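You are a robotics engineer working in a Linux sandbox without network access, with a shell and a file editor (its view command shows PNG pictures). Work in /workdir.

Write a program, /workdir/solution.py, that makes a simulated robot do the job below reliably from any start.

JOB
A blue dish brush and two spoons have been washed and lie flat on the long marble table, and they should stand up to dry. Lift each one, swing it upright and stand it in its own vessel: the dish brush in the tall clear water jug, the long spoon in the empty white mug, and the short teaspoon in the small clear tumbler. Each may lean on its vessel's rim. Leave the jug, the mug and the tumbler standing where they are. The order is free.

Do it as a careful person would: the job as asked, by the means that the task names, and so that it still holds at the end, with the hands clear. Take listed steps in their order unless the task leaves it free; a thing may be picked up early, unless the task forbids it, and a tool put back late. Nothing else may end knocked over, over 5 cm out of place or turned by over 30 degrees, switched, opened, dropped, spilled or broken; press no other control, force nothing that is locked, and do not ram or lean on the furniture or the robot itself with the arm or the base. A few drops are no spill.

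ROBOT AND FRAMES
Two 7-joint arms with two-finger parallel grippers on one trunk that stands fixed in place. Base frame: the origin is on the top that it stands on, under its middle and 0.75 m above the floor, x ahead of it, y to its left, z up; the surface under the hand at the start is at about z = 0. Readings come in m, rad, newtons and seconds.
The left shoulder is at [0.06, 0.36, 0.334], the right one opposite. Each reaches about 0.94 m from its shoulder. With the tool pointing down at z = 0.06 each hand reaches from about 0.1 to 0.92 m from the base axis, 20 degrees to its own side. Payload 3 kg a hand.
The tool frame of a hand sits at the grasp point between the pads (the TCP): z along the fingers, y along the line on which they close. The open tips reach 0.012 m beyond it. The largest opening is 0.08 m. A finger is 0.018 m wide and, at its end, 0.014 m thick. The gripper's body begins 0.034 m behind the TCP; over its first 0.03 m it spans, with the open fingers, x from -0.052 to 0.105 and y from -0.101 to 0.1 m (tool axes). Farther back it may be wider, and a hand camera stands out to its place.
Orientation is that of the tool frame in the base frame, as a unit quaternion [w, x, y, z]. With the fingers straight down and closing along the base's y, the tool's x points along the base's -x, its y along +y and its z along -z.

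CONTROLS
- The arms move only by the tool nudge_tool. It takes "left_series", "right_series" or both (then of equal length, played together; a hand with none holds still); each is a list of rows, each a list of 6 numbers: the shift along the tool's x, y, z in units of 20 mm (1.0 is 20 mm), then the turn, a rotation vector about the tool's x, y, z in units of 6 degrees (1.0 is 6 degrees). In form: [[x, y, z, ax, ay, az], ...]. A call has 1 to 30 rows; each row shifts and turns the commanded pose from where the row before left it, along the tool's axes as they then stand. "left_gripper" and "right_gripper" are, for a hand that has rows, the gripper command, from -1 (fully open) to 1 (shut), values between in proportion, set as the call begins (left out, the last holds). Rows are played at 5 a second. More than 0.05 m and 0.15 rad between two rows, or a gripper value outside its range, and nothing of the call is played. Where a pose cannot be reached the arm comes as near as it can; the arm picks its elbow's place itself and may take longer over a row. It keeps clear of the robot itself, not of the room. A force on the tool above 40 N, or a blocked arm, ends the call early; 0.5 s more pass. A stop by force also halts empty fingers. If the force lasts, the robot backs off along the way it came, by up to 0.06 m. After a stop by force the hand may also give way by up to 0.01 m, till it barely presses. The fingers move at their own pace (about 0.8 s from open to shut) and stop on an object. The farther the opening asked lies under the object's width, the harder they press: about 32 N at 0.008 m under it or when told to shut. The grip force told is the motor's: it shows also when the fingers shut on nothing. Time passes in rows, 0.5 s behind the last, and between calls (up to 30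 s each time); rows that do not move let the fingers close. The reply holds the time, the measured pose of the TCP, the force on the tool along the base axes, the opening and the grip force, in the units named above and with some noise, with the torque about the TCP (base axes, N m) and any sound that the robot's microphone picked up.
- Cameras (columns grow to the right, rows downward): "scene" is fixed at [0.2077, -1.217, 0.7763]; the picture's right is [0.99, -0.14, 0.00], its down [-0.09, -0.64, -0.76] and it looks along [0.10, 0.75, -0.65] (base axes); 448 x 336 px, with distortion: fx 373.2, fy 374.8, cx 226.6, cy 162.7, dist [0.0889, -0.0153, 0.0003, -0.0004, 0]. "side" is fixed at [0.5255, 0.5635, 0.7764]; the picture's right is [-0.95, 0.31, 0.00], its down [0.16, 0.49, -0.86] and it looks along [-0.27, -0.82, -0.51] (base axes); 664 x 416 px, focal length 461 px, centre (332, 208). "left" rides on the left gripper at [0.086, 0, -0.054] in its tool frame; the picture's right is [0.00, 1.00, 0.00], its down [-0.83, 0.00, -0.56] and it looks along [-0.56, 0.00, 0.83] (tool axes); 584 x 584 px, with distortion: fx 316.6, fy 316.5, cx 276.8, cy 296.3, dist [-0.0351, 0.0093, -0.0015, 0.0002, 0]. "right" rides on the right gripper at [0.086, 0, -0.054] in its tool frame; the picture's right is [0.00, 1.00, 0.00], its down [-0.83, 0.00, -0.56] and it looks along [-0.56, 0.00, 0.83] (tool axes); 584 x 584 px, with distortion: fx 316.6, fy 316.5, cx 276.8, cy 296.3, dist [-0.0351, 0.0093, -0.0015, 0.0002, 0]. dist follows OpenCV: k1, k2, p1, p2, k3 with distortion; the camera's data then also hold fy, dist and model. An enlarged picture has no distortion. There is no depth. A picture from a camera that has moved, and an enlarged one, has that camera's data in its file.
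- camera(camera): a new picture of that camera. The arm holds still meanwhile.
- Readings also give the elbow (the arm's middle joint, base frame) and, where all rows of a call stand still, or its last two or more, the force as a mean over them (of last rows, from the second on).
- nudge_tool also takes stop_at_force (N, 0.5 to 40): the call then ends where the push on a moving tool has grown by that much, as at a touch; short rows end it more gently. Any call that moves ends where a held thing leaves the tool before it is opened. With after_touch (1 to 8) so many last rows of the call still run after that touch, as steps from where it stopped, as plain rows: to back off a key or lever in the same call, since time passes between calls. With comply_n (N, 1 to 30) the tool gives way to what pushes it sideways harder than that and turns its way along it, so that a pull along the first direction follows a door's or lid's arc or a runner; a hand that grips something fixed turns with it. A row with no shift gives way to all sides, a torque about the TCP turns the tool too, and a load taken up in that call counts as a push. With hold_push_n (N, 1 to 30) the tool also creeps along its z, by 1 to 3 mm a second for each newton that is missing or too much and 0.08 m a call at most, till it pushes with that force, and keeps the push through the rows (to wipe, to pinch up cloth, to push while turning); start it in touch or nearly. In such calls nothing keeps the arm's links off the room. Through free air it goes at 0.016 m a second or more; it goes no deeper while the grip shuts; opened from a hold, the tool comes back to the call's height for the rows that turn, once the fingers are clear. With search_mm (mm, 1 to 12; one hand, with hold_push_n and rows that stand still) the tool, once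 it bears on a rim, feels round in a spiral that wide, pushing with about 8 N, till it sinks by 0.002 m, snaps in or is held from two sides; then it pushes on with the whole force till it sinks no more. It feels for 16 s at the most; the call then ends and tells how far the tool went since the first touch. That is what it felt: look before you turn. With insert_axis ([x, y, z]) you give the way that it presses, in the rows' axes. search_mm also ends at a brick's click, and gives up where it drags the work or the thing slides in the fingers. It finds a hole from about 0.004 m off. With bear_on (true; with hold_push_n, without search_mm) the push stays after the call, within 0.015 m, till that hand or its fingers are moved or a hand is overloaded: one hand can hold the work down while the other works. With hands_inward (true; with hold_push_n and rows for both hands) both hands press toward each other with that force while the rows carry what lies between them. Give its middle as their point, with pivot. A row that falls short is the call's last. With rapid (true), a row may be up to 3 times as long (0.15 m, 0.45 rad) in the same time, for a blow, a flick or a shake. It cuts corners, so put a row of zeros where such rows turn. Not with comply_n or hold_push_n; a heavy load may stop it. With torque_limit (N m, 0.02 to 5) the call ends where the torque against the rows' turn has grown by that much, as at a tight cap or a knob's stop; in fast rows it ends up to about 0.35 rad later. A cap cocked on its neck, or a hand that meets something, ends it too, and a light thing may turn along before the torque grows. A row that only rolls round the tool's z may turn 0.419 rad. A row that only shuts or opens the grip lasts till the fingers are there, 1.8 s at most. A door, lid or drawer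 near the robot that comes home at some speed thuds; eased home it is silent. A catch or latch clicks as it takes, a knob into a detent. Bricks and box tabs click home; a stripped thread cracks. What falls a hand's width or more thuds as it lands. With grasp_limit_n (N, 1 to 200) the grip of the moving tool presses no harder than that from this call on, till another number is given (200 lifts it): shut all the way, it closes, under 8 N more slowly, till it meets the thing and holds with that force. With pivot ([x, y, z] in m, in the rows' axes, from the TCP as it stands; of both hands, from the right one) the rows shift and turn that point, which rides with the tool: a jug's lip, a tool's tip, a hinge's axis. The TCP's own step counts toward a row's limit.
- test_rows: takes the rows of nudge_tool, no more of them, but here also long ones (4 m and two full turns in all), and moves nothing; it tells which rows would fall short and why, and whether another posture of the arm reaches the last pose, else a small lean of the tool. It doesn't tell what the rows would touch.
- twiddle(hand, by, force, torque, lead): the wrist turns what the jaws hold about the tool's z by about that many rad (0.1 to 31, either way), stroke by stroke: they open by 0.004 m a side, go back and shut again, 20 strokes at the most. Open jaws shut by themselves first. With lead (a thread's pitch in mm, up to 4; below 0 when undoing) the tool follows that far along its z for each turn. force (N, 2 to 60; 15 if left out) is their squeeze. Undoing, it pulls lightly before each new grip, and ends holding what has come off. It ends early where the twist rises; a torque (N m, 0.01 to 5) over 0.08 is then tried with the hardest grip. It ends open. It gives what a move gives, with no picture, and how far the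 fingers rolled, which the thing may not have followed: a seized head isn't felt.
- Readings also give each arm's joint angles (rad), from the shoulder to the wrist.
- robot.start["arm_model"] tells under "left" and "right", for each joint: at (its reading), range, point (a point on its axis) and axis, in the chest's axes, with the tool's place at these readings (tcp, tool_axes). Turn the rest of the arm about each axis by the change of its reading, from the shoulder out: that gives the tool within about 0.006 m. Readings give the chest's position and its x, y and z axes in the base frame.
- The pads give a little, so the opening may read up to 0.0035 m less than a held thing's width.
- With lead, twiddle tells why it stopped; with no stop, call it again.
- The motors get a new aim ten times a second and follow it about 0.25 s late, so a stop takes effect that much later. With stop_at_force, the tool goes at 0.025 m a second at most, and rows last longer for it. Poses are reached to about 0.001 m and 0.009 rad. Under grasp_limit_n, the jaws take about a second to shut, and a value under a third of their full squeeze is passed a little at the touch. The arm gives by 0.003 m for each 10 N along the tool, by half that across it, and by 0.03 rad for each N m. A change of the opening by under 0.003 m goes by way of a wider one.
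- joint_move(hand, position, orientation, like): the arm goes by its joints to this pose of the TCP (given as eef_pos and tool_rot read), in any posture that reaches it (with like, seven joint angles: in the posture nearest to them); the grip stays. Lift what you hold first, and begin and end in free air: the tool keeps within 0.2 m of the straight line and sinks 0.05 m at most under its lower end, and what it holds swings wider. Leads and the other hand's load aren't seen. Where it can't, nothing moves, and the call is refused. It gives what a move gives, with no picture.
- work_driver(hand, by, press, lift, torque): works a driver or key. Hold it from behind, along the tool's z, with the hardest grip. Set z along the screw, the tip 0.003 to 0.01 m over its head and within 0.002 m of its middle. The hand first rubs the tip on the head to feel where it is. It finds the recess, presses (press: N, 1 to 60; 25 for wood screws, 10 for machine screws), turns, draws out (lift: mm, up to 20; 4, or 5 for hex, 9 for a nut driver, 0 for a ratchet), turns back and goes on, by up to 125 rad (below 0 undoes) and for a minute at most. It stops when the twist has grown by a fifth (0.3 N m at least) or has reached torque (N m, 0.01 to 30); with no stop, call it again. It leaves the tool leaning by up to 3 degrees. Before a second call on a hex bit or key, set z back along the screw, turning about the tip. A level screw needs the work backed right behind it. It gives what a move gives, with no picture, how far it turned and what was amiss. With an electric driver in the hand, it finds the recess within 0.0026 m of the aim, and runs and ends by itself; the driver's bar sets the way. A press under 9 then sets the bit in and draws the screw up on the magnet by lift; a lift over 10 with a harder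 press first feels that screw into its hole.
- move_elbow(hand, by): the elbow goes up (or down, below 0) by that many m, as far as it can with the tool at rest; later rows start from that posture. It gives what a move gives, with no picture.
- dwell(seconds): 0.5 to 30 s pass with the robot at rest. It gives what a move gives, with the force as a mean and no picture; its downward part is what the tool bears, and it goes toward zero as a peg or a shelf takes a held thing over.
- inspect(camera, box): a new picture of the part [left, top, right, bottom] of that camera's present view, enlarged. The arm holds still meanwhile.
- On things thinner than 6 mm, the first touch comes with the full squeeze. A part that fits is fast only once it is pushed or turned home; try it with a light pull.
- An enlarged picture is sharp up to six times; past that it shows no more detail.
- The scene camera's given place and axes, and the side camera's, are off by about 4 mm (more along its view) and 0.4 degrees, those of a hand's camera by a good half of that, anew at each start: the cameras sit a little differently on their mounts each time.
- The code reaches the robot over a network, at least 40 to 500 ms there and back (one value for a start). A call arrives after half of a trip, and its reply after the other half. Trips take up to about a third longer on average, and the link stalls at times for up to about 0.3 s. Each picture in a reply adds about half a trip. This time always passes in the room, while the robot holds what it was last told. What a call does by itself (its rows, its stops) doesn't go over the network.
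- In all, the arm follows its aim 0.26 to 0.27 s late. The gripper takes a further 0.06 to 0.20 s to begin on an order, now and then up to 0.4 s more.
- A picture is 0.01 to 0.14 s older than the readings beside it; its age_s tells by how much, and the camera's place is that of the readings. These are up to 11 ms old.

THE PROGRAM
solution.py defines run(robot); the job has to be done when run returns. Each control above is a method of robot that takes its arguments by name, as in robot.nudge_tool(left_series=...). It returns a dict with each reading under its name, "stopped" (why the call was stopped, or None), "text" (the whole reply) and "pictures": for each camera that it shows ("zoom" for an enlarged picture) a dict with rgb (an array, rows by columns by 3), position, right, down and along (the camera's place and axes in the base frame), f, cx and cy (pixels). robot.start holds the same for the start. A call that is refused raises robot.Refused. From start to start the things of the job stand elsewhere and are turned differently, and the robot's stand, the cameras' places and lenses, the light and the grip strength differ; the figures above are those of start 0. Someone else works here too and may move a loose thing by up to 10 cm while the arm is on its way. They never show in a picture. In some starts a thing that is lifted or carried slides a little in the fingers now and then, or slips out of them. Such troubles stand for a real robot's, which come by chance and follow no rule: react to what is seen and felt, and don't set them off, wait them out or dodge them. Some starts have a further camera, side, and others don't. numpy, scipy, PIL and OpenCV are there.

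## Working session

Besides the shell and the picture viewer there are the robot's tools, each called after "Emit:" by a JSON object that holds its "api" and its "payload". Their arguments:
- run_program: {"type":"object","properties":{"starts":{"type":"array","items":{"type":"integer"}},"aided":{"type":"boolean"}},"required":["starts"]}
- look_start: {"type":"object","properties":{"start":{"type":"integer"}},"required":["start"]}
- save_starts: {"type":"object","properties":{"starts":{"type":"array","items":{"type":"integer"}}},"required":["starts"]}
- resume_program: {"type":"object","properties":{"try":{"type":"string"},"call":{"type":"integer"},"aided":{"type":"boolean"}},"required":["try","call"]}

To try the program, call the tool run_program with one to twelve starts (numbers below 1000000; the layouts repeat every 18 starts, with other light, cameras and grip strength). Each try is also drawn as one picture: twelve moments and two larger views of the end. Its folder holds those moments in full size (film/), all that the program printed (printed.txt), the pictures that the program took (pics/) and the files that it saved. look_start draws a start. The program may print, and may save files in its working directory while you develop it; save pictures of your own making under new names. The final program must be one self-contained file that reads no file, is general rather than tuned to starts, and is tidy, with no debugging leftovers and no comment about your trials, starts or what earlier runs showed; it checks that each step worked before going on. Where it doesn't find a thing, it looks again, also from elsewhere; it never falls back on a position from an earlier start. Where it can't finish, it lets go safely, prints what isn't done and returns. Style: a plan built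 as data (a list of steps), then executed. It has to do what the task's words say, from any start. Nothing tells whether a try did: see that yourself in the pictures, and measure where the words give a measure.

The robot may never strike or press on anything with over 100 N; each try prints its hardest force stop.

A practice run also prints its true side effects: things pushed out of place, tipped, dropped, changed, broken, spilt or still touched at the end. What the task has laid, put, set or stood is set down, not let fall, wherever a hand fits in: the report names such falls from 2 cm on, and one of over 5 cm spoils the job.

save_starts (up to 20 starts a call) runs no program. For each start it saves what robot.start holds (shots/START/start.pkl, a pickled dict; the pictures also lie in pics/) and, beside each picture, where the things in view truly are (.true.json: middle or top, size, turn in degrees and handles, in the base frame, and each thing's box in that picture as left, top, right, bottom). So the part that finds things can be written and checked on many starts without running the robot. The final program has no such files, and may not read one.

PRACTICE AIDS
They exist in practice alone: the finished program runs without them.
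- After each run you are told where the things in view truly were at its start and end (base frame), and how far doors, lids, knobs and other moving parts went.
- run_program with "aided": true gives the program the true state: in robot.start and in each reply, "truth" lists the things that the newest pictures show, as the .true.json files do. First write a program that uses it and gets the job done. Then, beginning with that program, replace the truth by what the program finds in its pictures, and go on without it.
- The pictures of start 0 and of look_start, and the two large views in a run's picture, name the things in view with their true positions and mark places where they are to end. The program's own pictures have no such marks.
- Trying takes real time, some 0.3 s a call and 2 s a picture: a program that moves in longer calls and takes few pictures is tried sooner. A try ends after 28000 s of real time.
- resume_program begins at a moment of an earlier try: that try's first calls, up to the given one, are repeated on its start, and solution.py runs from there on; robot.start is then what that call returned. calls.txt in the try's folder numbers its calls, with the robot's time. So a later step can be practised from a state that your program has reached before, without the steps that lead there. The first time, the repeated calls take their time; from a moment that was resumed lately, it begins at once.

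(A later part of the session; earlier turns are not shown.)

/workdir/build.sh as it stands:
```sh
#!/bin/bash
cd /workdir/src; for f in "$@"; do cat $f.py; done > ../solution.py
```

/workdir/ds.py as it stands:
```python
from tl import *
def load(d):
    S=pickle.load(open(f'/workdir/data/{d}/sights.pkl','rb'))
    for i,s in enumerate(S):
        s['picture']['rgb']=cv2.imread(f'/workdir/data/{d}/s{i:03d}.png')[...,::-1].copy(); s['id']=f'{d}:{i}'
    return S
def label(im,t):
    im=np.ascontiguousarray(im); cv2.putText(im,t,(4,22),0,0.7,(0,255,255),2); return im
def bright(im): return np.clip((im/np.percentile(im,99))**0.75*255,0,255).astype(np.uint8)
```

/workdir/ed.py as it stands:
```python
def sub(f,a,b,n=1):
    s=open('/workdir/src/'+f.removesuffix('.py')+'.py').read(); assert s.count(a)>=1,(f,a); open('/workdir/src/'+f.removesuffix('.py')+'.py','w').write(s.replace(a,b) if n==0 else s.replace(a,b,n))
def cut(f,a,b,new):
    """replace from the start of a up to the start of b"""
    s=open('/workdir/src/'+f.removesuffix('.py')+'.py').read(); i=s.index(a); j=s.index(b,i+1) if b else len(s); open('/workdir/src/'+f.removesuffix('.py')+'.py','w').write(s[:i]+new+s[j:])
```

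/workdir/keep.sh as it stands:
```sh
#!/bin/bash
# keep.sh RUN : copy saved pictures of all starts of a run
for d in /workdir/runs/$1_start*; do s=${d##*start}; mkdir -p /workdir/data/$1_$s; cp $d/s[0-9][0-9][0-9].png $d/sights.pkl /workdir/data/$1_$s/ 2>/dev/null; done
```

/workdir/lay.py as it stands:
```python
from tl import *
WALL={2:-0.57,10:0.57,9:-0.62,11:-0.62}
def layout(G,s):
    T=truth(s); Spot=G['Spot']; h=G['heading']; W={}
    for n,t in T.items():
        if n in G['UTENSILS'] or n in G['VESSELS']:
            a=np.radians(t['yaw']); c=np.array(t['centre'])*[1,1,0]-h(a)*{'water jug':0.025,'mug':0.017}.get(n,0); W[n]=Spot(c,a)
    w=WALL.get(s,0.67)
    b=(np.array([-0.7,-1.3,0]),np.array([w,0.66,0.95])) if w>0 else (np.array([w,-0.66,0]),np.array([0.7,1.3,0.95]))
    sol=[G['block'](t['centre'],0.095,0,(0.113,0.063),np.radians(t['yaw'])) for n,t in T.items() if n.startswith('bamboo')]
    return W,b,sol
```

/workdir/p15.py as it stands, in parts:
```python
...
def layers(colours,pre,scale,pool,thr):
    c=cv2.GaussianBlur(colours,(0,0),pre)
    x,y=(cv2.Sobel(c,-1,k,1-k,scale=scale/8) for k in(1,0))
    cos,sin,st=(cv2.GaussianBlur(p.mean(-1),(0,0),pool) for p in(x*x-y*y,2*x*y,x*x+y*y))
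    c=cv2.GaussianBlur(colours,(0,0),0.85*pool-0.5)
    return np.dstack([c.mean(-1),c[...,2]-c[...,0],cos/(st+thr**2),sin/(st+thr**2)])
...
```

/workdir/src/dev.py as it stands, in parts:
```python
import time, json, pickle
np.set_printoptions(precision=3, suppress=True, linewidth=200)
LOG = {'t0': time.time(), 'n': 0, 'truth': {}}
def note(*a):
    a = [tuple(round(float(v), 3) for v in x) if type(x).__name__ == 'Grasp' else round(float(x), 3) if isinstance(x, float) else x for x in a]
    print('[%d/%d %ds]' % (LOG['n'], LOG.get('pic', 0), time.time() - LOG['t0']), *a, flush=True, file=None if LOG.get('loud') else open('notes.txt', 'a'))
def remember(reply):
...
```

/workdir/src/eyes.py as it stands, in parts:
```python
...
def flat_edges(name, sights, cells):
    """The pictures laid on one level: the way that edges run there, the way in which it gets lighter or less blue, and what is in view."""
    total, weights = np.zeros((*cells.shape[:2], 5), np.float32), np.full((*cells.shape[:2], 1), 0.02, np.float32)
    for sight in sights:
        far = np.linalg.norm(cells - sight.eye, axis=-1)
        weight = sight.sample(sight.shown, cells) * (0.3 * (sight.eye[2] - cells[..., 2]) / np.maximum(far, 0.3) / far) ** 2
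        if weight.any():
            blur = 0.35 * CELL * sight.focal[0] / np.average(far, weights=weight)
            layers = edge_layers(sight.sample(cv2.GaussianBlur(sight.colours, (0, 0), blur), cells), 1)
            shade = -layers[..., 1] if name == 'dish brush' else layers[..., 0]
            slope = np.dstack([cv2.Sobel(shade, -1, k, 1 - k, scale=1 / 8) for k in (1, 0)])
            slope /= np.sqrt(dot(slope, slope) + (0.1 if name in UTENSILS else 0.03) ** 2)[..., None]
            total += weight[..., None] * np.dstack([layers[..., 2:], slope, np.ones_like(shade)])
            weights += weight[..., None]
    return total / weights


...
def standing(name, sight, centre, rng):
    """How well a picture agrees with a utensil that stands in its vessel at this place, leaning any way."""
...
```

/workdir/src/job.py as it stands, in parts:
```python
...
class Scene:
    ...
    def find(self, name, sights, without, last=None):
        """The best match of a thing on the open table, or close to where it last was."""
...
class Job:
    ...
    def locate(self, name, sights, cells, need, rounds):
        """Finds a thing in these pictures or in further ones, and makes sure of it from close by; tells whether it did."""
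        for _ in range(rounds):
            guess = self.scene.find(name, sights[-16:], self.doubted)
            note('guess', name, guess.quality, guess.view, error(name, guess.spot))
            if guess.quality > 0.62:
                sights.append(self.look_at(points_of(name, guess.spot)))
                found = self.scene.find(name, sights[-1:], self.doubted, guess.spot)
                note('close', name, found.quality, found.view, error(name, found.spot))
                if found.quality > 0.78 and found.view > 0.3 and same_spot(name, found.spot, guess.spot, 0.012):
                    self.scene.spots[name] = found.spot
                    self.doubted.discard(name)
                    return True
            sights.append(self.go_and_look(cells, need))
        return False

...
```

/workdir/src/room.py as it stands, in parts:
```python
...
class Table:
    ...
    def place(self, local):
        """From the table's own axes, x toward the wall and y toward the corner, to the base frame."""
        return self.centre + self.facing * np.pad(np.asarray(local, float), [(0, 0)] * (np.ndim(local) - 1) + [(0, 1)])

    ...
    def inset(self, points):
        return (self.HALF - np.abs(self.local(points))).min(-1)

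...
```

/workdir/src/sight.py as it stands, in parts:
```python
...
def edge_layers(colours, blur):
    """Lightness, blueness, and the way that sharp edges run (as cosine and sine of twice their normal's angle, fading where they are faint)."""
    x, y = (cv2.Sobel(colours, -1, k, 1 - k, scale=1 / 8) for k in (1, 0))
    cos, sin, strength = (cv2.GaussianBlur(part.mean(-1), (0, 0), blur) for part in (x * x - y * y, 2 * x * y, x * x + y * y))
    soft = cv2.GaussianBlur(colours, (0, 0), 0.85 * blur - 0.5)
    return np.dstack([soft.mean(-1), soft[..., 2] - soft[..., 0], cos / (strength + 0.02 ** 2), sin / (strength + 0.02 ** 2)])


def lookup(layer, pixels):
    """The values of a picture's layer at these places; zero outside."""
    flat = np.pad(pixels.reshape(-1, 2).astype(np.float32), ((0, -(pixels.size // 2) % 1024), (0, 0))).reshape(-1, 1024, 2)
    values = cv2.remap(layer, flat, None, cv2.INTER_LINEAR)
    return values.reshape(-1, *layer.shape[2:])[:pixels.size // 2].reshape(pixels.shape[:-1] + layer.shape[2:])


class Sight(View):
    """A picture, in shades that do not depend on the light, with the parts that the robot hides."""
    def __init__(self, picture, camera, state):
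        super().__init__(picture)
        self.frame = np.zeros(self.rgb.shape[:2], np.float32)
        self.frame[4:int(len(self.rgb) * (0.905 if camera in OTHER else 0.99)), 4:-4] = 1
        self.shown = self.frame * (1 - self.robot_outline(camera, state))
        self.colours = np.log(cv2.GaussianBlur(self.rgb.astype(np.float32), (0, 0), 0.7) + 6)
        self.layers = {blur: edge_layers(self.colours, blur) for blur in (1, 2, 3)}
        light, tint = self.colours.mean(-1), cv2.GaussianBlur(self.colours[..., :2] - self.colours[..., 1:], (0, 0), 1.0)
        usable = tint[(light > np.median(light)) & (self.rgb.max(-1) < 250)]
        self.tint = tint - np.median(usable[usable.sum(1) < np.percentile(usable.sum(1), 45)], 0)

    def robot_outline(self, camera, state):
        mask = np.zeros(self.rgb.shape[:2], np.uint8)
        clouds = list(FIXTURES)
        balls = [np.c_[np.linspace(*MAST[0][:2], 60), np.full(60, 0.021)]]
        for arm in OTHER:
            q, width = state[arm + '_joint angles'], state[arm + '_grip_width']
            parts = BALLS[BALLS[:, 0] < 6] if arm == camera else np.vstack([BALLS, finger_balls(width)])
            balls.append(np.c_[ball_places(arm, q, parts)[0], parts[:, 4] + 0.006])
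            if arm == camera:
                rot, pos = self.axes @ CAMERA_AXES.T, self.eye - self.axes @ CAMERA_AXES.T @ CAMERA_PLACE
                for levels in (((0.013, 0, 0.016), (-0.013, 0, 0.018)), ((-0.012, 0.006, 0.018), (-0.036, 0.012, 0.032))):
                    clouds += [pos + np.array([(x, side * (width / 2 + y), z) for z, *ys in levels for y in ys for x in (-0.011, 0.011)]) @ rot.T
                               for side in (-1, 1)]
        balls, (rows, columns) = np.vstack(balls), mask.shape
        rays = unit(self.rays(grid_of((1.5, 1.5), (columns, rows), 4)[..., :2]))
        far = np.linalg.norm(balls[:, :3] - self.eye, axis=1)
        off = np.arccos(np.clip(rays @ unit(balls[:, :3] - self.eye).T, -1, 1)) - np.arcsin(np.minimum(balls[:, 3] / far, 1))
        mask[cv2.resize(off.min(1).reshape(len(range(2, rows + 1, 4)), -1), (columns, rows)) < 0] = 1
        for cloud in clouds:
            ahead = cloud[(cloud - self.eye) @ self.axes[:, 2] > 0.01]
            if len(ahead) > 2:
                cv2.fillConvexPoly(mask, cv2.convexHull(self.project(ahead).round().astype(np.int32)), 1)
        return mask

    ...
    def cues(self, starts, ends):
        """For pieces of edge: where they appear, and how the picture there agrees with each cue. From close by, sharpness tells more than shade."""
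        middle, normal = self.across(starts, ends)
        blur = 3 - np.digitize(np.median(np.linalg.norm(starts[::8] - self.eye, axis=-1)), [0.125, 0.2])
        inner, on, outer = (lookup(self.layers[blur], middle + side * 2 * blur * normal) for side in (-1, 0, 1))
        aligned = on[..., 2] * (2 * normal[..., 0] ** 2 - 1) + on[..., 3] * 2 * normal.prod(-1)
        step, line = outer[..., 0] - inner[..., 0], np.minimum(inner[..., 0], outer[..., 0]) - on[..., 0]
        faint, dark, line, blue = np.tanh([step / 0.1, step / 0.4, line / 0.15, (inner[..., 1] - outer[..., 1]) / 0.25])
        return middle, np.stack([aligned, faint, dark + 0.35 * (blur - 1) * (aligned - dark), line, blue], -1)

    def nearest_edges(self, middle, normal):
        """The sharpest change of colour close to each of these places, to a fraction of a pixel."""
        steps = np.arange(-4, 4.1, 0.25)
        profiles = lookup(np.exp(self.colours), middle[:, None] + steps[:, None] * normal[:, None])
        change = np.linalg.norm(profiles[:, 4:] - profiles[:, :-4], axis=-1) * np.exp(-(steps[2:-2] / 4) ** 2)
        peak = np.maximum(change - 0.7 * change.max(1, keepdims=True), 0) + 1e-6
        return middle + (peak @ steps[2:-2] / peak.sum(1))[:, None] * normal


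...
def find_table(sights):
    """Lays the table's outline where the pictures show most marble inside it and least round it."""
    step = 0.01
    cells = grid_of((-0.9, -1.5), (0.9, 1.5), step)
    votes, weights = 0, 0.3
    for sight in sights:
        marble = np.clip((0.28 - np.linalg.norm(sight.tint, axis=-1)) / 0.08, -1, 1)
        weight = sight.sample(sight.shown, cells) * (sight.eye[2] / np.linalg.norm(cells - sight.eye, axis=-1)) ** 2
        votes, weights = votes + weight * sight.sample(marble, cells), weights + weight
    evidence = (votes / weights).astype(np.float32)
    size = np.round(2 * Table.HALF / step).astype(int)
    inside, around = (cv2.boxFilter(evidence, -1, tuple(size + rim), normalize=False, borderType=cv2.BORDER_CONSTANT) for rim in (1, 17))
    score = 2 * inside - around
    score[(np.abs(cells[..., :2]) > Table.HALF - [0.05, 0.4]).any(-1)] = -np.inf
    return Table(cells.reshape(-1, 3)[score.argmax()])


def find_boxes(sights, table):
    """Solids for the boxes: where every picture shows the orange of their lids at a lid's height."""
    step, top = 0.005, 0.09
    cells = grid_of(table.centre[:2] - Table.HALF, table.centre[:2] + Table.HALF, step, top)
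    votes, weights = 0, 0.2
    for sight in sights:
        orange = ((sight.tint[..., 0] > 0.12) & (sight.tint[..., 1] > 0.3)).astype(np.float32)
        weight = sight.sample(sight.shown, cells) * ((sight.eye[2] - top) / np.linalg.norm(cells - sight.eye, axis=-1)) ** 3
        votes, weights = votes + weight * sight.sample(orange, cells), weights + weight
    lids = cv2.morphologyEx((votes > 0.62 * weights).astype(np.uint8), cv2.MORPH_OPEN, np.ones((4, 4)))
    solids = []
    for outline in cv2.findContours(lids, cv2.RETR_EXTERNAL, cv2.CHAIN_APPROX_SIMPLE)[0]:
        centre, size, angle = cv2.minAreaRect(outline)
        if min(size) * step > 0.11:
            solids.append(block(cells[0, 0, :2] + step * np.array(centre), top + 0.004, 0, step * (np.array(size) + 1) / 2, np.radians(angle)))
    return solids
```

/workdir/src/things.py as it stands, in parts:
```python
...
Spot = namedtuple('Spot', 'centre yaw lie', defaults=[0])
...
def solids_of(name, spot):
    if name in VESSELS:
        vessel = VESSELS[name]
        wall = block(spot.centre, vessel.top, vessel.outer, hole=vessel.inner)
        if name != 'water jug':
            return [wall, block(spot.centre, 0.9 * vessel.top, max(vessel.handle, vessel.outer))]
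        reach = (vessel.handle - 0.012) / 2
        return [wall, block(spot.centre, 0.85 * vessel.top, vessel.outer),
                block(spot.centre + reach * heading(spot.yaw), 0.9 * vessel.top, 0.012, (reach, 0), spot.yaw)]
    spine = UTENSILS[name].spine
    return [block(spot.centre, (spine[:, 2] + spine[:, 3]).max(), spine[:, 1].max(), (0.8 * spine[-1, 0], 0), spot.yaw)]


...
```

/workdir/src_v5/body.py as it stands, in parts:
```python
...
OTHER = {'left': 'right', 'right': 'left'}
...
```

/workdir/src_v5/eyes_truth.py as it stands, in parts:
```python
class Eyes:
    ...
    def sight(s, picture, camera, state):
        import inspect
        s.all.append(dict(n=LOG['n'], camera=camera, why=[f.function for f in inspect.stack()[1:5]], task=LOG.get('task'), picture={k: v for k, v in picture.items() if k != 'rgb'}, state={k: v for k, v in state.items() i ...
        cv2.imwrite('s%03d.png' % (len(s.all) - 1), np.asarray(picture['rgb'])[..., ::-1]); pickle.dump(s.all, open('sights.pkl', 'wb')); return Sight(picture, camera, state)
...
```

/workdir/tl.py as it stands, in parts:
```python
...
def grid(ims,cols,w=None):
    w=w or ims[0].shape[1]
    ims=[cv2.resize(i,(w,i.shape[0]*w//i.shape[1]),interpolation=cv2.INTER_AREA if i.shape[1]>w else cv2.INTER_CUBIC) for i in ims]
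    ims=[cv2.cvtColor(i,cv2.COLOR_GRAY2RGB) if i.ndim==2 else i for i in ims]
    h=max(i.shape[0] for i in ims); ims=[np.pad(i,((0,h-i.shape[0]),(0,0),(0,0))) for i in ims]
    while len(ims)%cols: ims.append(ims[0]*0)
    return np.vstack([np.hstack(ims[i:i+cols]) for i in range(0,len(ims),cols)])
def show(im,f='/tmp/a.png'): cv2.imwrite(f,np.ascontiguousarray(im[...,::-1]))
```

```bash
cd /workdir && export OMP_NUM_THREADS=1 && cat > e1.py <<'EOF'
from ed import *
cut('sight',"        self.frame = np.zeros(self.rgb.shape[:2], np.float32)","    def robot_outline(",'''        self.frame = np.zeros(self.rgb.shape[:2], np.uint8)
        self.frame[4:int(len(self.rgb) * (0.905 if camera in OTHER else 0.99)), 4:-4] = 1
        self.shown, self.layers = self.frame * (1 - self.robot_outline(camera, state)), {}

    def colours(self, blur=0.0):
        return np.log(cv2.GaussianBlur(self.rgb.astype(np.float32), (0, 0), np.hypot(blur, 0.7)) + 6)

    def tint(self):
        """Red against green and green against blue, nought on the marble."""
        colours = self.colours(1.0)
        light, tint = colours.mean(-1), colours[..., :2] - colours[..., 1:]
        usable = tint[(light > np.median(light)) & (self.rgb.max(-1) < 250)]
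        return tint - np.median(usable[usable.sum(1) < np.percentile(usable.sum(1), 45)], 0)

''')
sub('sight',"        inner, on, outer = (lookup(self.layers[blur], middle + side * 2 * blur * normal) for side in (-1, 0, 1))\n",
"""        if blur not in self.layers:
            self.layers[blur] = (4096 * edge_layers(self.colours(), blur)).astype(np.int16)
        inner, on, outer = (lookup(self.layers[blur], middle + side * 2 * blur * normal) / 4096 for side in (-1, 0, 1))
""")
sub('sight',"lookup(np.exp(self.colours), ","lookup(np.exp(self.colours()), ")
sub('sight',"np.linalg.norm(sight.tint, axis=-1)","np.linalg.norm(sight.tint(), axis=-1)")
sub('sight',"((sight.tint[..., 0] > 0.12) & (sight.tint[..., 1] > 0.3)).astype","(sight.tint() > [0.12, 0.3]).all(-1).astype")
sub('eyes',"cv2.GaussianBlur(sight.colours, (0, 0), blur)","sight.colours(blur)")
sub('dev',"print('[%d/%d %ds]' % (LOG['n'], LOG.get('pic', 0), time.time() - LOG['t0'])","print('[%d/%d %ds %dM]' % (LOG['n'], LOG.get('pic', 0), time.time() - LOG['t0'], resource.getrusage(0).ru_maxrss / 1024)")
sub('dev',"import time, json, pickle","import time, json, pickle, resource")
EOF
python3 e1.py; ./keep.sh 029; rm -r data/029_1{08,11,15,17,18,19,20,21}; cat > p19.py <<'EOF'
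from p0 import *
import resource
def mem(w): print(w,resource.getrusage(0).ru_maxrss//1024,'%.1f'%(time.time()-t0))
t0=time.time(); S=load('029_114')[:11]; mem('load')
V=[Sight(s['picture'],s['camera'],s['state']) for s in S]; mem('sights'); T=find_table(V); mem('table'); find_boxes(V,T); mem('boxes')
c=T.place(np.array([[-0.38,-0.7],[0.38,0.28]]))[:,:2]
for n in ('water jug','dish brush','spoon'):
    print(find(n,V[4:],c.min(0),c.max(0),lambda p:T.inset(p)>-0.03,rng)); mem(n)
standing('spoon',V[5],np.array([.4,-.4,0]),rng); mem('standing')
EOF
python3 p19.py; python3 mock.py -v 12 | grep -E '^\[' | awk '{print $3,$4,$5,$6}' | awk '$1!=p{print; p=$1}'; for s in 112 113 116; do grep -E 'guess|close|recheck|seat|SETB|stands' runs/029_start$s/notes.txt | sed -E 's/^\[[0-9]+\/([0-9]+) [0-9]+s\]/\1/; s/dish //; s/water //; s/(\.[0-9]{2})[0-9]+/\1/g' | tr '\n' '|'; echo; echo; done
```

```text
load 126 0.4
sights 169 1.3
table 171 2.3
boxes 172 3.3
Match(quality=np.float64(1.0702660939755526), view=np.float64(1.2325751199026498), spot=Spot(centre=array([ 0.573, -0.77 ,  0.   ]), yaw=np.float64(1.876888126381093), lie=0))
water jug 177 7.3
Match(quality=np.float64(0.9351498617229439), view=np.float64(2.5766011711313754), spot=Spot(centre=array([ 0.224, -0.579,  0.   ]), yaw=np.float64(6.091356570152647), lie=0))
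dish brush 227 12.4
Match(quality=np.float64(1.1653757208748228), view=np.float64(1.9596982506792342), spot=Spot(centre=array([ 0.229, -0.182,  0.   ]), yaw=np.float64(2.4761399946465548), lie=0))
spoon 230 16.7
standing 249 17.4
133M] table [ 0.29
152M] close dish brush
153M] close spoon 1
265M] drag left teaspoon
10 guess jug 0.89 0.85 e 1 2 -15|11 close jug 0.95 0.79 e -2 1 -1|11 guess tumbler 0.97 3.57 e 2 -2|12 close tumbler 1.12 1.10 e 0 3|12 guess mug 0.81 1.22 e 2 -1|13 close mug 0.86 1.09 e -3 1|13 guess brush 0.94 4.11 e -3 -1 -0|14 close brush 0.87 1.15 e 1 -2 0|14 guess spoon 0.95 3.87 e 5 -0 0|15 close spoon 1.20 1.14 e 1 4 -0|15 guess teaspoon 0.98 5.33 e -1 -1 -1|16 close teaspoon 0.77 1.20 e -1 3 1|17 guess teaspoon 0.95 6.41 e -1 -1 -1|18 close teaspoon 1.09 1.5 e 1 -1 -1|19 recheck teaspoon 1.11 1.5 e 2 -2 -1|20 recheck teaspoon 0.01 0.59 e -49 46 -166|20 SETBACK the teaspoon is not where it was|21 guess teaspoon 0.83 0.84 e 2 -1 -1|22 close teaspoon 0.89 1.40 e 2 -2 -0|23 recheck teaspoon 0.56 1.5 e 1 -1 -0|24 recheck teaspoon 0.60 1.26 e 2 -0 2|25 recheck teaspoon 0.68 1.5 e 1 -5 4|26 recheck teaspoon 0.72 1.5 e -0 -1 1|27 recheck teaspoon 0.98 1.5 e 1 -1 1|28 recheck teaspoon 0.97 1.5 e 2 -1 1|28 SETBACK the teaspoon slipped out of the fingers|

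10 guess jug 0.9 1.43 e -0 2 -157|11 close jug 0.96 0.83 e -3 2 17|11 guess tumbler 0.99 4.06 e 1 -2|12 close tumbler 1.09 0.96 e -3 -3|12 guess mug 0.95 4.11 e 1 0|13 close mug 0.85 1.08 e 5 -1|13 guess brush 1.01 3.43 e -2 -7 -1|14 close brush 0.88 1.34 e 3 -4 -0|14 guess spoon 1.04 2.66 e 0 5 -1|15 close spoon 1.05 1.22 e -4 -5 -1|15 guess teaspoon 1.07 5.48 e -0 4 -0|16 close teaspoon 0.63 1.32 e -4 6 3|17 guess teaspoon 1.01 7.28 e -1 3 0|18 close teaspoon 0.84 1.32 e -0 -2 -1|19 recheck teaspoon 0.8 1.37 e -3 -1 -1|20 recheck teaspoon 0.96 1.11 e -1 -1 -0|21 recheck teaspoon 0.83 1.42 e -1 -1 -1|22 recheck teaspoon 1.12 1.5 e -1 1 -0|23 recheck teaspoon 1.11 1.5 e -3 0 -1|24 recheck teaspoon 0.91 1.37 e -4 2 -1|25 seat teaspoon 1.00 [ 29.  56. 270. -10.] e 4 1 -1|25 SETBACK the teaspoon slipped out of the fingers|

10 guess jug 1.03 0.82 e -2 1 -85|11 close jug 1.13 0.85 e -2 -1 1|11 guess tumbler 1.16 3.7 e 1 2|12 close tumbler 1.00 0.94 e -2 -1|12 guess mug 1.04 2.14 e -3 0|13 close mug 0.96 0.92 e -2 -3|13 guess brush 0.91 3.46 e -4 -2 -1|14 close brush 0.88 1.31 e 1 3 -1|14 guess spoon 1.00 3.50 e 3 -2 -1|15 close spoon 0.92 1.27 e 4 -4 -0|15 guess teaspoon 1.06 5.28 e -3 -1 -0|16 close teaspoon 0.96 1.43 e -2 3 -0|17 recheck teaspoon 1.04 1.5 e -0 -1 0|18 recheck teaspoon 0.87 1.5 e -1 -2 0|19 recheck teaspoon 0.95 1.5 e -1 -2 0|20 recheck teaspoon 1.18 1.5 e 2 3 0|21 recheck teaspoon 1.14 1.5 e 2 3 1|22 recheck teaspoon 1.00 1.47 e 2 3 0|23 seat teaspoon 1.06 [33. 44. -2. -0.] e 3 0 -1|24 seat teaspoon 0.90 [35. 44. -0. -0.] e 4 -1 1|24 recheck tumbler 0.78 0.90 e -0 3|25 recheck tumbler 1.11 1.17 e -1 2|27 stands teaspoon [1.11 1.15]|
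```

```bash
cd /workdir && cat > e1.py <<'EOF'
from ed import *
sub('job',"if found.quality > 0.78 and found.view > 0.3","if found.quality > max(0.55, 1.55 - guess.quality) and found.view > 0.3")
sub('things',"        reach = (vessel.handle - 0.012) / 2\n","        reach = (vessel.handle - 0.02) / 2\n")
sub('things',"0.9 * vessel.top, 0.012, (reach, 0), spot.yaw)]","0.9 * vessel.top, 0.022, (reach, 0), spot.yaw)]")
sub('main',"> 1800","> 2000")
EOF
python3 e1.py; ./build.sh kin cam body rig things plan room sight shapes eyes dev job main && python3 -c "import solution"; cat > nt.sh <<'EOF'
#!/bin/bash
# nt.sh RUN_startN ... : compact notes on one line; ALL=1 keeps good checks
for d in "$@"; do echo "== $d $(tail -1 runs/$d/notes.txt | cut -d']' -f1)"; grep -vE '\] (--|table|place|width|floor)|REFUSED' runs/$d/notes.txt | sed -E 's/^\[([0-9]+\/[0-9]+) [^]]*\]/\1/; s/Spot.*//; s/dish //; s/water //; s/(\.[0-9]{2})[0-9]+/\1/g; s/stopped (in row [0-9]+ )?\((left|right) hand\): /\1/; s/; the commanded.*//; s/SETBACK/!!/; s/teaspoon/tsp/; s/ 0\./ ./g' | awk -v all=$ALL '{ if(!all && ($2=="recheck"||$2=="close"||$2=="guess") && $4>0.62 && $6=="e" && $7*$7+$8*$8<64 && ($3=="jug"&&$2!="close" || $9*$9<150)) next; if(!all && ($2=="recheck"||$2=="close"||$2=="guess") && $4>0.7 && $6=="at") next; print}' | cut -c1-${W:-90} | head -${N:-60} | tr '\n' '|'; echo; done
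EOF
```

```text
(no output)
```

Emit:
{"api": "run_program", "payload": {"starts": [108,111,115,117,118,119,120,121], "aided": true}}

```text
start 108: the program ran to its end; ended at 634 s after 297 calls; force stops 1, the hardest at 40 N; side effects: none; picture: runs/030_start108/film.png
truly, at the start (base frame, m): dish brush middle [0.211, -0.695, 0.02], turned -42.0 degrees; water jug middle [0.461, -0.672, 0.105], turned 49.0 degrees; spoon middle [0.222, -0.05, 0.009], turned 9.0 degrees; mug middle [0.61, -0.465, 0.048], turned 72.0 degrees; teaspoon middle [0.167, -0.152, 0.007], turned 26.0 degrees; tumbler middle [0.413, -0.396, 0.046], turned -134.0 degrees; bamboo lid middle [0.41, -0.1, 0.085], turned -93.0 degrees
truly, at the end (base frame, m): dish brush middle [0.428, -0.714, 0.125], turned 46.0 degrees; water jug middle [0.461, -0.672, 0.105], turned 49.0 degrees; spoon middle [0.631, -0.482, 0.083], turned -174.0 degrees; mug middle [0.61, -0.465, 0.048], turned 72.0 degrees; teaspoon middle [0.406, -0.385, 0.067], turned -57.0 degrees; tumbler middle [0.413, -0.396, 0.046], turned -134.0 degrees

start 111: the program ran to its end; ended at 727 s after 317 calls; force stops 1, the hardest at 40 N; side effects: none; picture: runs/030_start111/film.png
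truly, at the start (base frame, m): dish brush middle [0.243, -0.19, 0.02], turned 19.0 degrees; water jug middle [0.383, -0.389, 0.105], turned 1.0 degrees; spoon middle [0.148, 0.179, 0.009], turned 113.0 degrees; mug middle [0.598, -0.259, 0.048], turned 163.0 degrees; teaspoon middle [0.05, -0.136, 0.007], turned 90.0 degrees; tumbler middle [0.268, -0.014, 0.046], turned -67.0 degrees; bamboo lid middle [0.41, 0.2, 0.085], turned -93.0 degrees; tissue middle [0.407, 0.2, 0.068]
truly, at the end (base frame, m): dish brush middle [0.378, -0.409, 0.126], turned 134.0 degrees; water jug middle [0.383, -0.389, 0.105], turned 1.0 degrees; spoon middle [0.628, -0.237, 0.099], turned -126.0 degrees; mug middle [0.598, -0.259, 0.048], turned 163.0 degrees; teaspoon middle [0.296, -0.016, 0.077], turned 178.0 degrees; tumbler middle [0.268, -0.014, 0.046], turned -67.0 degrees

start 115: the program ran to its end; ended at 679 s after 387 calls; force stops 0; side effects: none; picture: runs/030_start115/film.png
truly, at the start (base frame, m): dish brush middle [0.254, -0.601, 0.02], turned 39.0 degrees; water jug middle [0.606, -0.579, 0.105], turned 180.0 degrees; spoon middle [0.073, -0.224, 0.009], turned 144.0 degrees; mug middle [0.505, -0.31, 0.048], turned -51.0 degrees; teaspoon middle [0.164, -0.022, 0.007], turned -89.0 degrees; tumbler middle [0.594, -0.144, 0.046], turned 27.0 degrees; bamboo lid middle [0.41, 0.0, 0.085], turned -93.0 degrees; tissue middle [0.407, 0.0, 0.068]
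truly, at the end (base frame, m): dish brush middle [0.605, -0.59, 0.126], turned 27.0 degrees; water jug middle [0.606, -0.579, 0.105], turned 180.0 degrees; spoon middle [0.441, -0.319, 0.009], turned 88.0 degrees; mug middle [0.505, -0.31, 0.048], turned -52.0 degrees; teaspoon middle [0.618, -0.154, 0.082], turned -87.0 degrees; tumbler middle [0.594, -0.144, 0.046], turned 27.0 degrees

start 117: the program ran to its end; ended at 861 s after 435 calls; force stops 0; side effects: none; picture: runs/030_start117/film.png
truly, at the start (base frame, m): dish brush middle [-0.132, 0.705, 0.02], turned 21.0 degrees; water jug middle [-0.535, 0.703, 0.105], turned -15.0 degrees; spoon middle [-0.005, 0.185, 0.009], turned 33.0 degrees; mug middle [-0.586, 0.548, 0.048], turned 94.0 degrees; teaspoon middle [-0.044, 0.425, 0.007], turned 77.0 degrees; tumbler middle [-0.28, 0.503, 0.046], turned 178.0 degrees
truly, at the end (base frame, m): dish brush middle [-0.528, 0.711, 0.127], turned -178.0 degrees; water jug middle [-0.535, 0.703, 0.105], turned -15.0 degrees; spoon middle [-0.588, 0.557, 0.083], turned -78.0 degrees; mug middle [-0.586, 0.548, 0.048], turned 94.0 degrees; teaspoon middle [-0.284, 0.49, 0.067], turned 82.0 degrees; tumbler middle [-0.28, 0.503, 0.046], turned 178.0 degrees

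start 118: the program ran to its end; ended at 820 s after 394 calls; force stops 0; side effects: none; picture: runs/030_start118/film.png
truly, at the start (base frame, m): dish brush middle [-0.019, -0.167, 0.02], turned -4.0 degrees; water jug middle [0.325, -0.279, 0.105], turned 178.0 degrees; spoon middle [0.009, 0.201, 0.009], turned 76.0 degrees; mug middle [0.523, -0.223, 0.048], turned 12.0 degrees; teaspoon middle [-0.112, 0.09, 0.007], turned 136.0 degrees; tumbler middle [0.289, -0.103, 0.046], turned -105.0 degrees
truly, at the end (base frame, m): dish brush middle [0.33, -0.306, 0.128], turned 59.0 degrees; water jug middle [0.325, -0.279, 0.105], turned 178.0 degrees; spoon middle [0.484, -0.244, 0.083], turned 31.0 degrees; mug middle [0.523, -0.223, 0.048], turned 12.0 degrees; teaspoon middle [0.28, -0.112, 0.067], turned 46.0 degrees; tumbler middle [0.289, -0.103, 0.046], turned -105.0 degrees; bamboo lid middle [0.31, 0.2, 0.085], turned -93.0 degrees; tissue middle [0.307, 0.2, 0.068]; tissue box middle [0.31, 0.2, 0.041], turned -93.0 degrees

start 119: the program ran to its end; ended at 636 s after 310 calls; force stops 0; side effects: none; picture: runs/030_start119/film.png
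truly, at the start (base frame, m): dish brush middle [-0.011, 0.722, 0.02], turned 19.0 degrees; water jug middle [-0.342, 0.799, 0.105], turned -81.0 degrees; spoon middle [-0.158, 0.26, 0.009], turned -163.0 degrees; mug middle [-0.534, 0.381, 0.048], turned -71.0 degrees; teaspoon middle [-0.053, 0.499, 0.007], turned -132.0 degrees; tumbler middle [-0.314, 0.519, 0.046], turned -6.0 degrees
truly, at the end (base frame, m): dish brush middle [-0.319, 0.836, 0.127], turned -148.0 degrees; water jug middle [-0.342, 0.799, 0.105], turned -81.0 degrees; spoon middle [-0.567, 0.394, 0.082], turned 7.0 degrees; mug middle [-0.534, 0.381, 0.048], turned -71.0 degrees; teaspoon middle [-0.302, 0.523, 0.067], turned -152.0 degrees; tumbler middle [-0.314, 0.519, 0.046], turned -6.0 degrees

start 120: the program ran to its end; ended at 545 s after 293 calls; force stops 0; side effects: none; picture: runs/030_start120/film.png
truly, at the start (base frame, m): dish brush middle [0.215, -0.64, 0.02], turned -62.0 degrees; water jug middle [0.467, -0.603, 0.105], turned 69.0 degrees; spoon middle [0.147, 0.0, 0.009], turned -77.0 degrees; mug middle [0.58, -0.242, 0.048], turned -176.0 degrees; teaspoon middle [-0.036, -0.236, 0.007], turned 165.0 degrees; tumbler middle [0.384, -0.369, 0.046], turned -54.0 degrees; bamboo lid middle [0.585, -0.03, 0.085], turned -88.0 degrees; bamboo lid middle [0.41, -0.1, 0.085], turned -93.0 degrees; tissue middle [0.406, -0.1, 0.068]
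truly, at the end (base frame, m): dish brush middle [0.396, -0.692, 0.125], turned 87.0 degrees; water jug middle [0.408, -0.641, 0.105], turned 71.0 degrees; spoon middle [0.607, -0.216, 0.083], turned -114.0 degrees; mug middle [0.58, -0.242, 0.048], turned -176.0 degrees; teaspoon middle [0.374, -0.378, 0.067], turned 49.0 degrees; tumbler middle [0.384, -0.369, 0.046], turned -54.0 degrees

start 121: the program ran to its end; ended at 489 s after 237 calls; force stops 0; side effects: none; picture: runs/030_start121/film.png
truly, at the start (base frame, m): dish brush middle [0.163, -0.588, 0.02], turned 56.0 degrees; water jug middle [0.404, -0.509, 0.105], turned -134.0 degrees; spoon middle [0.109, -0.198, 0.009], turned 82.0 degrees; mug middle [0.547, -0.203, 0.048], turned 92.0 degrees; teaspoon middle [-0.014, -0.106, 0.007], turned 21.0 degrees; tumbler middle [0.387, -0.314, 0.046], turned 105.0 degrees; bamboo lid middle [0.41, 0.0, 0.085], turned -93.0 degrees; tissue middle [0.407, 0.0, 0.068]
truly, at the end (base frame, m): dish brush middle [0.388, -0.544, 0.13], turned -128.0 degrees; water jug middle [0.345, -0.585, 0.105], turned -135.0 degrees; spoon middle [0.558, -0.196, 0.082], turned -112.0 degrees; mug middle [0.547, -0.203, 0.048], turned 92.0 degrees; teaspoon middle [0.385, -0.327, 0.067], turned 72.0 degrees; tumbler middle [0.387, -0.314, 0.046], turned 105.0 degrees
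```

```bash
cd /workdir && ./keep.sh 030; ./nt.sh 030_start{115,111,108}
```

```text
== 030_start115 [387/78 1426s 302M
35/12 guess jug .61 .93 e 623 -580 61|42/13 guess jug .61 1.24 e 624 -578 -82|50/14 guess jug .73 .35 e 571 -885 -2|57/15 close jug .29 .17 e 570 -885 -0|96/22 guess jug .73 .25 e 623 -570 141|99/23 close jug .24 .45 e 627 -571 139|104/24 guess jug .66 .76 e 623 -575 61|107/25 close jug .29 .39 e 627 -572 124|110/26 guess jug .60 .33 e 559 -879 -80|115/27 guess jug .63 .30 e 558 -881 61|119/28 close jug .41 .19 e 531 -914 125|138/32 lift right tsp (1.2, .03, .78, 1.0, -0.20) 2.37|154/36 seat tsp .98 [32. 41.  6.  .] e 1 -1 -2|163/37 seat tsp .69 [40. 63. -2. -0.] e -6 -1 10|163/37 recheck tumbler .52 .33 e 2 -2|174/38 seat tsp .69 [37. 65.  2.  .] e -2 0 12|176/39 seat tsp .65 [35. 61. -3. -0.] e -1 -1 10|193/42 stands tsp [0.77 .64]|193/42 drag left spoon 2.50 [ .00 -0.16  .04] [-0.56 -0.48  -0.66] [0.11 .04 .   ]|210/43 touch -0.00|220/45 lift right spoon (1.8, .04, .78, 1.0, .20) 5.52|243/49 seat spoon .55 [ 35.  52. 270.  -9.] e 5 0 1|251/50 seat spoon .44 [ 40.  66. 263.  -4.] e 5 -20 2|256/51 doubt tumbler .13 1.06|273/55 stands spoon [0.50 .60 .49 .59]|273/55 !! the spoon is not seen in the mug|298/61 close spoon .45 1.15 e 1 2 -1|304/63 close spoon .45 1.15 e 0 2 0|317/67 stands spoon [0.60 .49 .76]|317/67 !! the spoon stands already|318/67 shift right brush (0.12, .09, .0, 1.0, .0) skim |337/70 lift right brush (0.0, .02, .78, 1.0, .0) 3.44|360/74 seat brush 1.07 [21. 46.  .  .] e 1 -1 2|370/75 seat brush .99 [21. 45.  1.  .] e 1 -1 1|387/78 stands brush [0.73 .7  ]|
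== 030_start111 [317/60 1508s 247M
48/16 !! the tsp is better left till there is more room|49/16 lift right spoon (1.2, .06, .78, 1.0, -0.20) 3.40|61/18 STOP nudge_tool in row 2 the force on the tool passed its limit at 40 N (the reading|65/20 seat spoon .74 [51. 52. 90. 10.] e 4 -1 -0|74/21 seat spoon .50 [ 59.  74. 264.  -9.] e 3 -20 -10|74/21 recheck mug .50 1.07 e -0 2|74/21 !! the mug is not where it was|87/23 !! there is no room for the hand over the mug|100/23 shift left brush (0.12, .09, -0.0, -1.0, .0) skim |125/26 lift right brush (0.0, .02, .78, 1.0, .0) 1.34|144/30 seat brush .91 [28. 45.  1.  1.] e 1 -1 2|152/31 seat brush .60 [27. 46.  2.  1.] e 1 -1 2|171/34 stands brush [0.72 .83]|171/34 shift left tsp (0.52, .07, -0.0, -1.0, .0) skim |186/35 recheck tsp .61 1.5 e 2 2 -0|190/36 recheck tsp .57 1.5 e 4 2 -1|197/37 recheck tsp .56 1.5 e -4 2 2|197/37 lift right tsp (0.0, .03, .78, 1.0, .0) 1.45|218/41 seat tsp 1.10 [ 34.  44. -15.  -3.] e 1 1 -1|226/42 seat tsp .96 [ 33.  43. -15.  -3.] e 3 0 -1|247/46 stands tsp [0.44 .75  .74]|252/48 lift left spoon (1.2, .06, .78, 1.0, -0.20) 3.78|271/52 seat spoon .48 [48. 48. 86. 10.] e 6 -3 1|277/53 seat spoon .49 [ 46.  41. 267.  -8.] e 10 5 -6|277/53 recheck mug .45 1.12 e 2 3|277/53 !! the mug is not where it was|292/56 seat spoon .55 [ 47.  36. 444.  10.] e 8 -1 0|317/60 stands spoon [0.50 .75 .72]|
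== 030_start108 [295/54 1352s 261M
53/15 close spoon .97 1.20 e 8 -3 -0|56/16 shift left tsp (0.12, .05, .0, 1.0, .0) skim |71/17 recheck tsp .32 1.26 e 95 -25 151|71/17 !! the tsp is not where it was|79/19 shift left tsp (0.77, .07, -0.17, 1.0, .0) skim |87/20 recheck tsp .51 1.5 e -2 -1 1|91/21 recheck tsp .44 1.5 e 3 -0 1|97/22 lift right tsp (1.8, .02, .78, 1.0, -0.20) 4.33|124/26 seat tsp .96 [23. 40. -3.  .] e 5 -0 -3|131/27 seat tsp .94 [23. 41. -1.  1.] e 4 0 -2|147/30 stands tsp [1.05 1.11]|147/30 shift right spoon (0.7, .09, -0.34, -1.0, .0) skim |167/33 recheck spoon .55 1.5 e 6 -5 0|167/33 lift right spoon (0.0, .06, .78, 1.0, .0) 3.24|184/35 STOP nudge_tool in row 2 the force on the tool passed its limit at 40 N (the readin|188/37 seat spoon .95 [58. 45.  5.  2.] e 4 -1 -2|194/38 seat spoon .82 [ 58.  49. 182.   1.] e 5 0 1|199/39 recheck mug .62 1.12 e -1 -6|217/43 stands spoon [0.54 .54 .67 .68]|217/43 shift right brush (0.12, .09, .0, 1.0, .0) skim |235/45 !! the right hand did not get through: it fell short|236/45 lift right brush (0.0, .02, .78, 1.0, .0) 3.86|239/45 !! the right hand did not get through: it fell short|240/45 lift right brush (1.2, .02, .78, 1.0, .20) 5.01|267/49 seat brush 1.08 [17. 45.  1.  .] e 2 -1 2|277/50 seat brush 1.03 [19. 43.  .  .] e 1 -1 -0|295/54 stands brush [0.80 .59  .65]|
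```

```bash
cd /workdir && export OMP_NUM_THREADS=1 && python3 - <<'EOF'
from ds import *
S=load('030_115'); show(grid([label(bright(S[i]['picture']['rgb']),str(i)) for i in (49,50,51,52,53,55,61,65,67)],3,430))
EOF
grep -E 'floor|width' runs/030_start115/notes.txt; python3 rl.py 030_start115 250 263 spoon | cut -c1-150
```

```text
[152/35 562s 273M] width 0.007 None
[183/40 692s 273M] floor 0.001
[241/48 868s 302M] width 0.002 -0.0
[258/51 957s 302M] floor 0.0
[332/69 1216s 302M] width 0.022 None
[358/73 1293s 302M] width 0.024 None
[378/76 1400s 302M] floor 0.002
250 joint_ r t 435.3 p [ 0.489 -0.307  0.277] w 0.0021 ff 28.0 F [0.0, -0.2, -0.2] q 
       spoon [0.497, -0.325, 0.226] yaw -80.0 tilt 88 {'foot_top_z': [0.132, 0.32]}
251 camera r 
       spoon [0.497, -0.325, 0.226] yaw -80.0 tilt 88 {'foot_top_z': [0.132, 0.32]}
252 test_r r rows 30 g None f None 
       spoon [0.497, -0.324, 0.225] yaw -80.0 tilt 89 {'foot_top_z': [0.131, 0.32]}
253 nudge_ r rows 12 g None f None t 440.4 p [ 0.489 -0.305  0.27 ] w 0.0021 ff 27.8 F [0.2, 0.1, 0.0] q 
       spoon [0.486, -0.273, 0.225] yaw 106.0 tilt 94 {'foot_top_z': [0.132, 0.318]}
254 nudge_ r rows 14 g None f 3 t 443.8 p [ 0.49  -0.305  0.202] w 0.002 ff 27.8 F [-0.1, 0.1, 0.2] q 
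       spoon [0.486, -0.272, 0.157] yaw 106.0 tilt 94 {'foot_top_z': [0.066, 0.249]}
255 nudge_ r rows 1 g None f 3 t 444.6 p [ 0.49  -0.305  0.201] w 0.002 ff 28.1 F [-0.9, 0.0, -0.6] q 
       spoon [0.486, -0.271, 0.157] yaw 106.0 tilt 94 {'foot_top_z': [0.065, 0.249]}
256 camera r 
       spoon [0.486, -0.271, 0.157] yaw 106.0 tilt 94 {'foot_top_z': [0.065, 0.249]}
257 nudge_ r rows 8 g None f 3 t 447.5 p [ 0.49  -0.305  0.165] w 0.002 ff 27.6 F [-1.0, -0.4, -0.7] q 
       spoon [0.486, -0.269, 0.123] yaw 105.0 tilt 94 {'foot_top_z': [0.032, 0.213]}
258 nudge_ r rows 17 g None f 3 t 450.0 p [ 0.489 -0.304  0.155] w 0.002 ff 27.7 F [0.8, -0.5, -0.4] q  STOP stopped in row 9 (right hand): the force 
       spoon [0.486, -0.267, 0.114] yaw 105.0 tilt 94 {'foot_top_z': [0.025, 0.203]}
259 nudge_ r rows 1 g None f None t 450.8 p [ 0.489 -0.303  0.157] w 0.002 ff 28.0 F [0.7, -0.3, -0.5] q 
       spoon [0.485, -0.266, 0.115] yaw 105.0 tilt 94 {'foot_top_z': [0.026, 0.204]}
260 nudge_ r rows 11 g None f 3 t 453.8 p [ 0.438 -0.315  0.145] w 0.002 ff 28.0 F [-0.2, 0.0, 0.2] q 
       spoon [0.448, -0.275, 0.107] yaw 78.0 tilt 73 {'foot_top_z': [0.021, 0.194]}
261 nudge_ r rows 3 g 0.10000000000000009 f None t 455.4 p [ 0.438 -0.315  0.145] w 0.0362 ff 0.0 F [1.0, 0.7, -0.1] q 
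       spoon [0.441, -0.319, 0.009] yaw 88.0 tilt 17 {'foot_top_z': [-0.006, 0.024]}
262 nudge_ r rows 6 g None f None t 457.2 p [ 0.434 -0.371  0.185] w 0.0362 ff 0.0 F [-0.2, 1.2, 0.2] q 
       spoon [0.441, -0.319, 0.009] yaw 88.0 tilt 17 {'foot_top_z': [-0.006, 0.024]}
263 camera r 
       spoon [0.441, -0.319, 0.009] yaw 88.0 tilt 17 {'foot_top_z': [-0.006, 0.024]}
```

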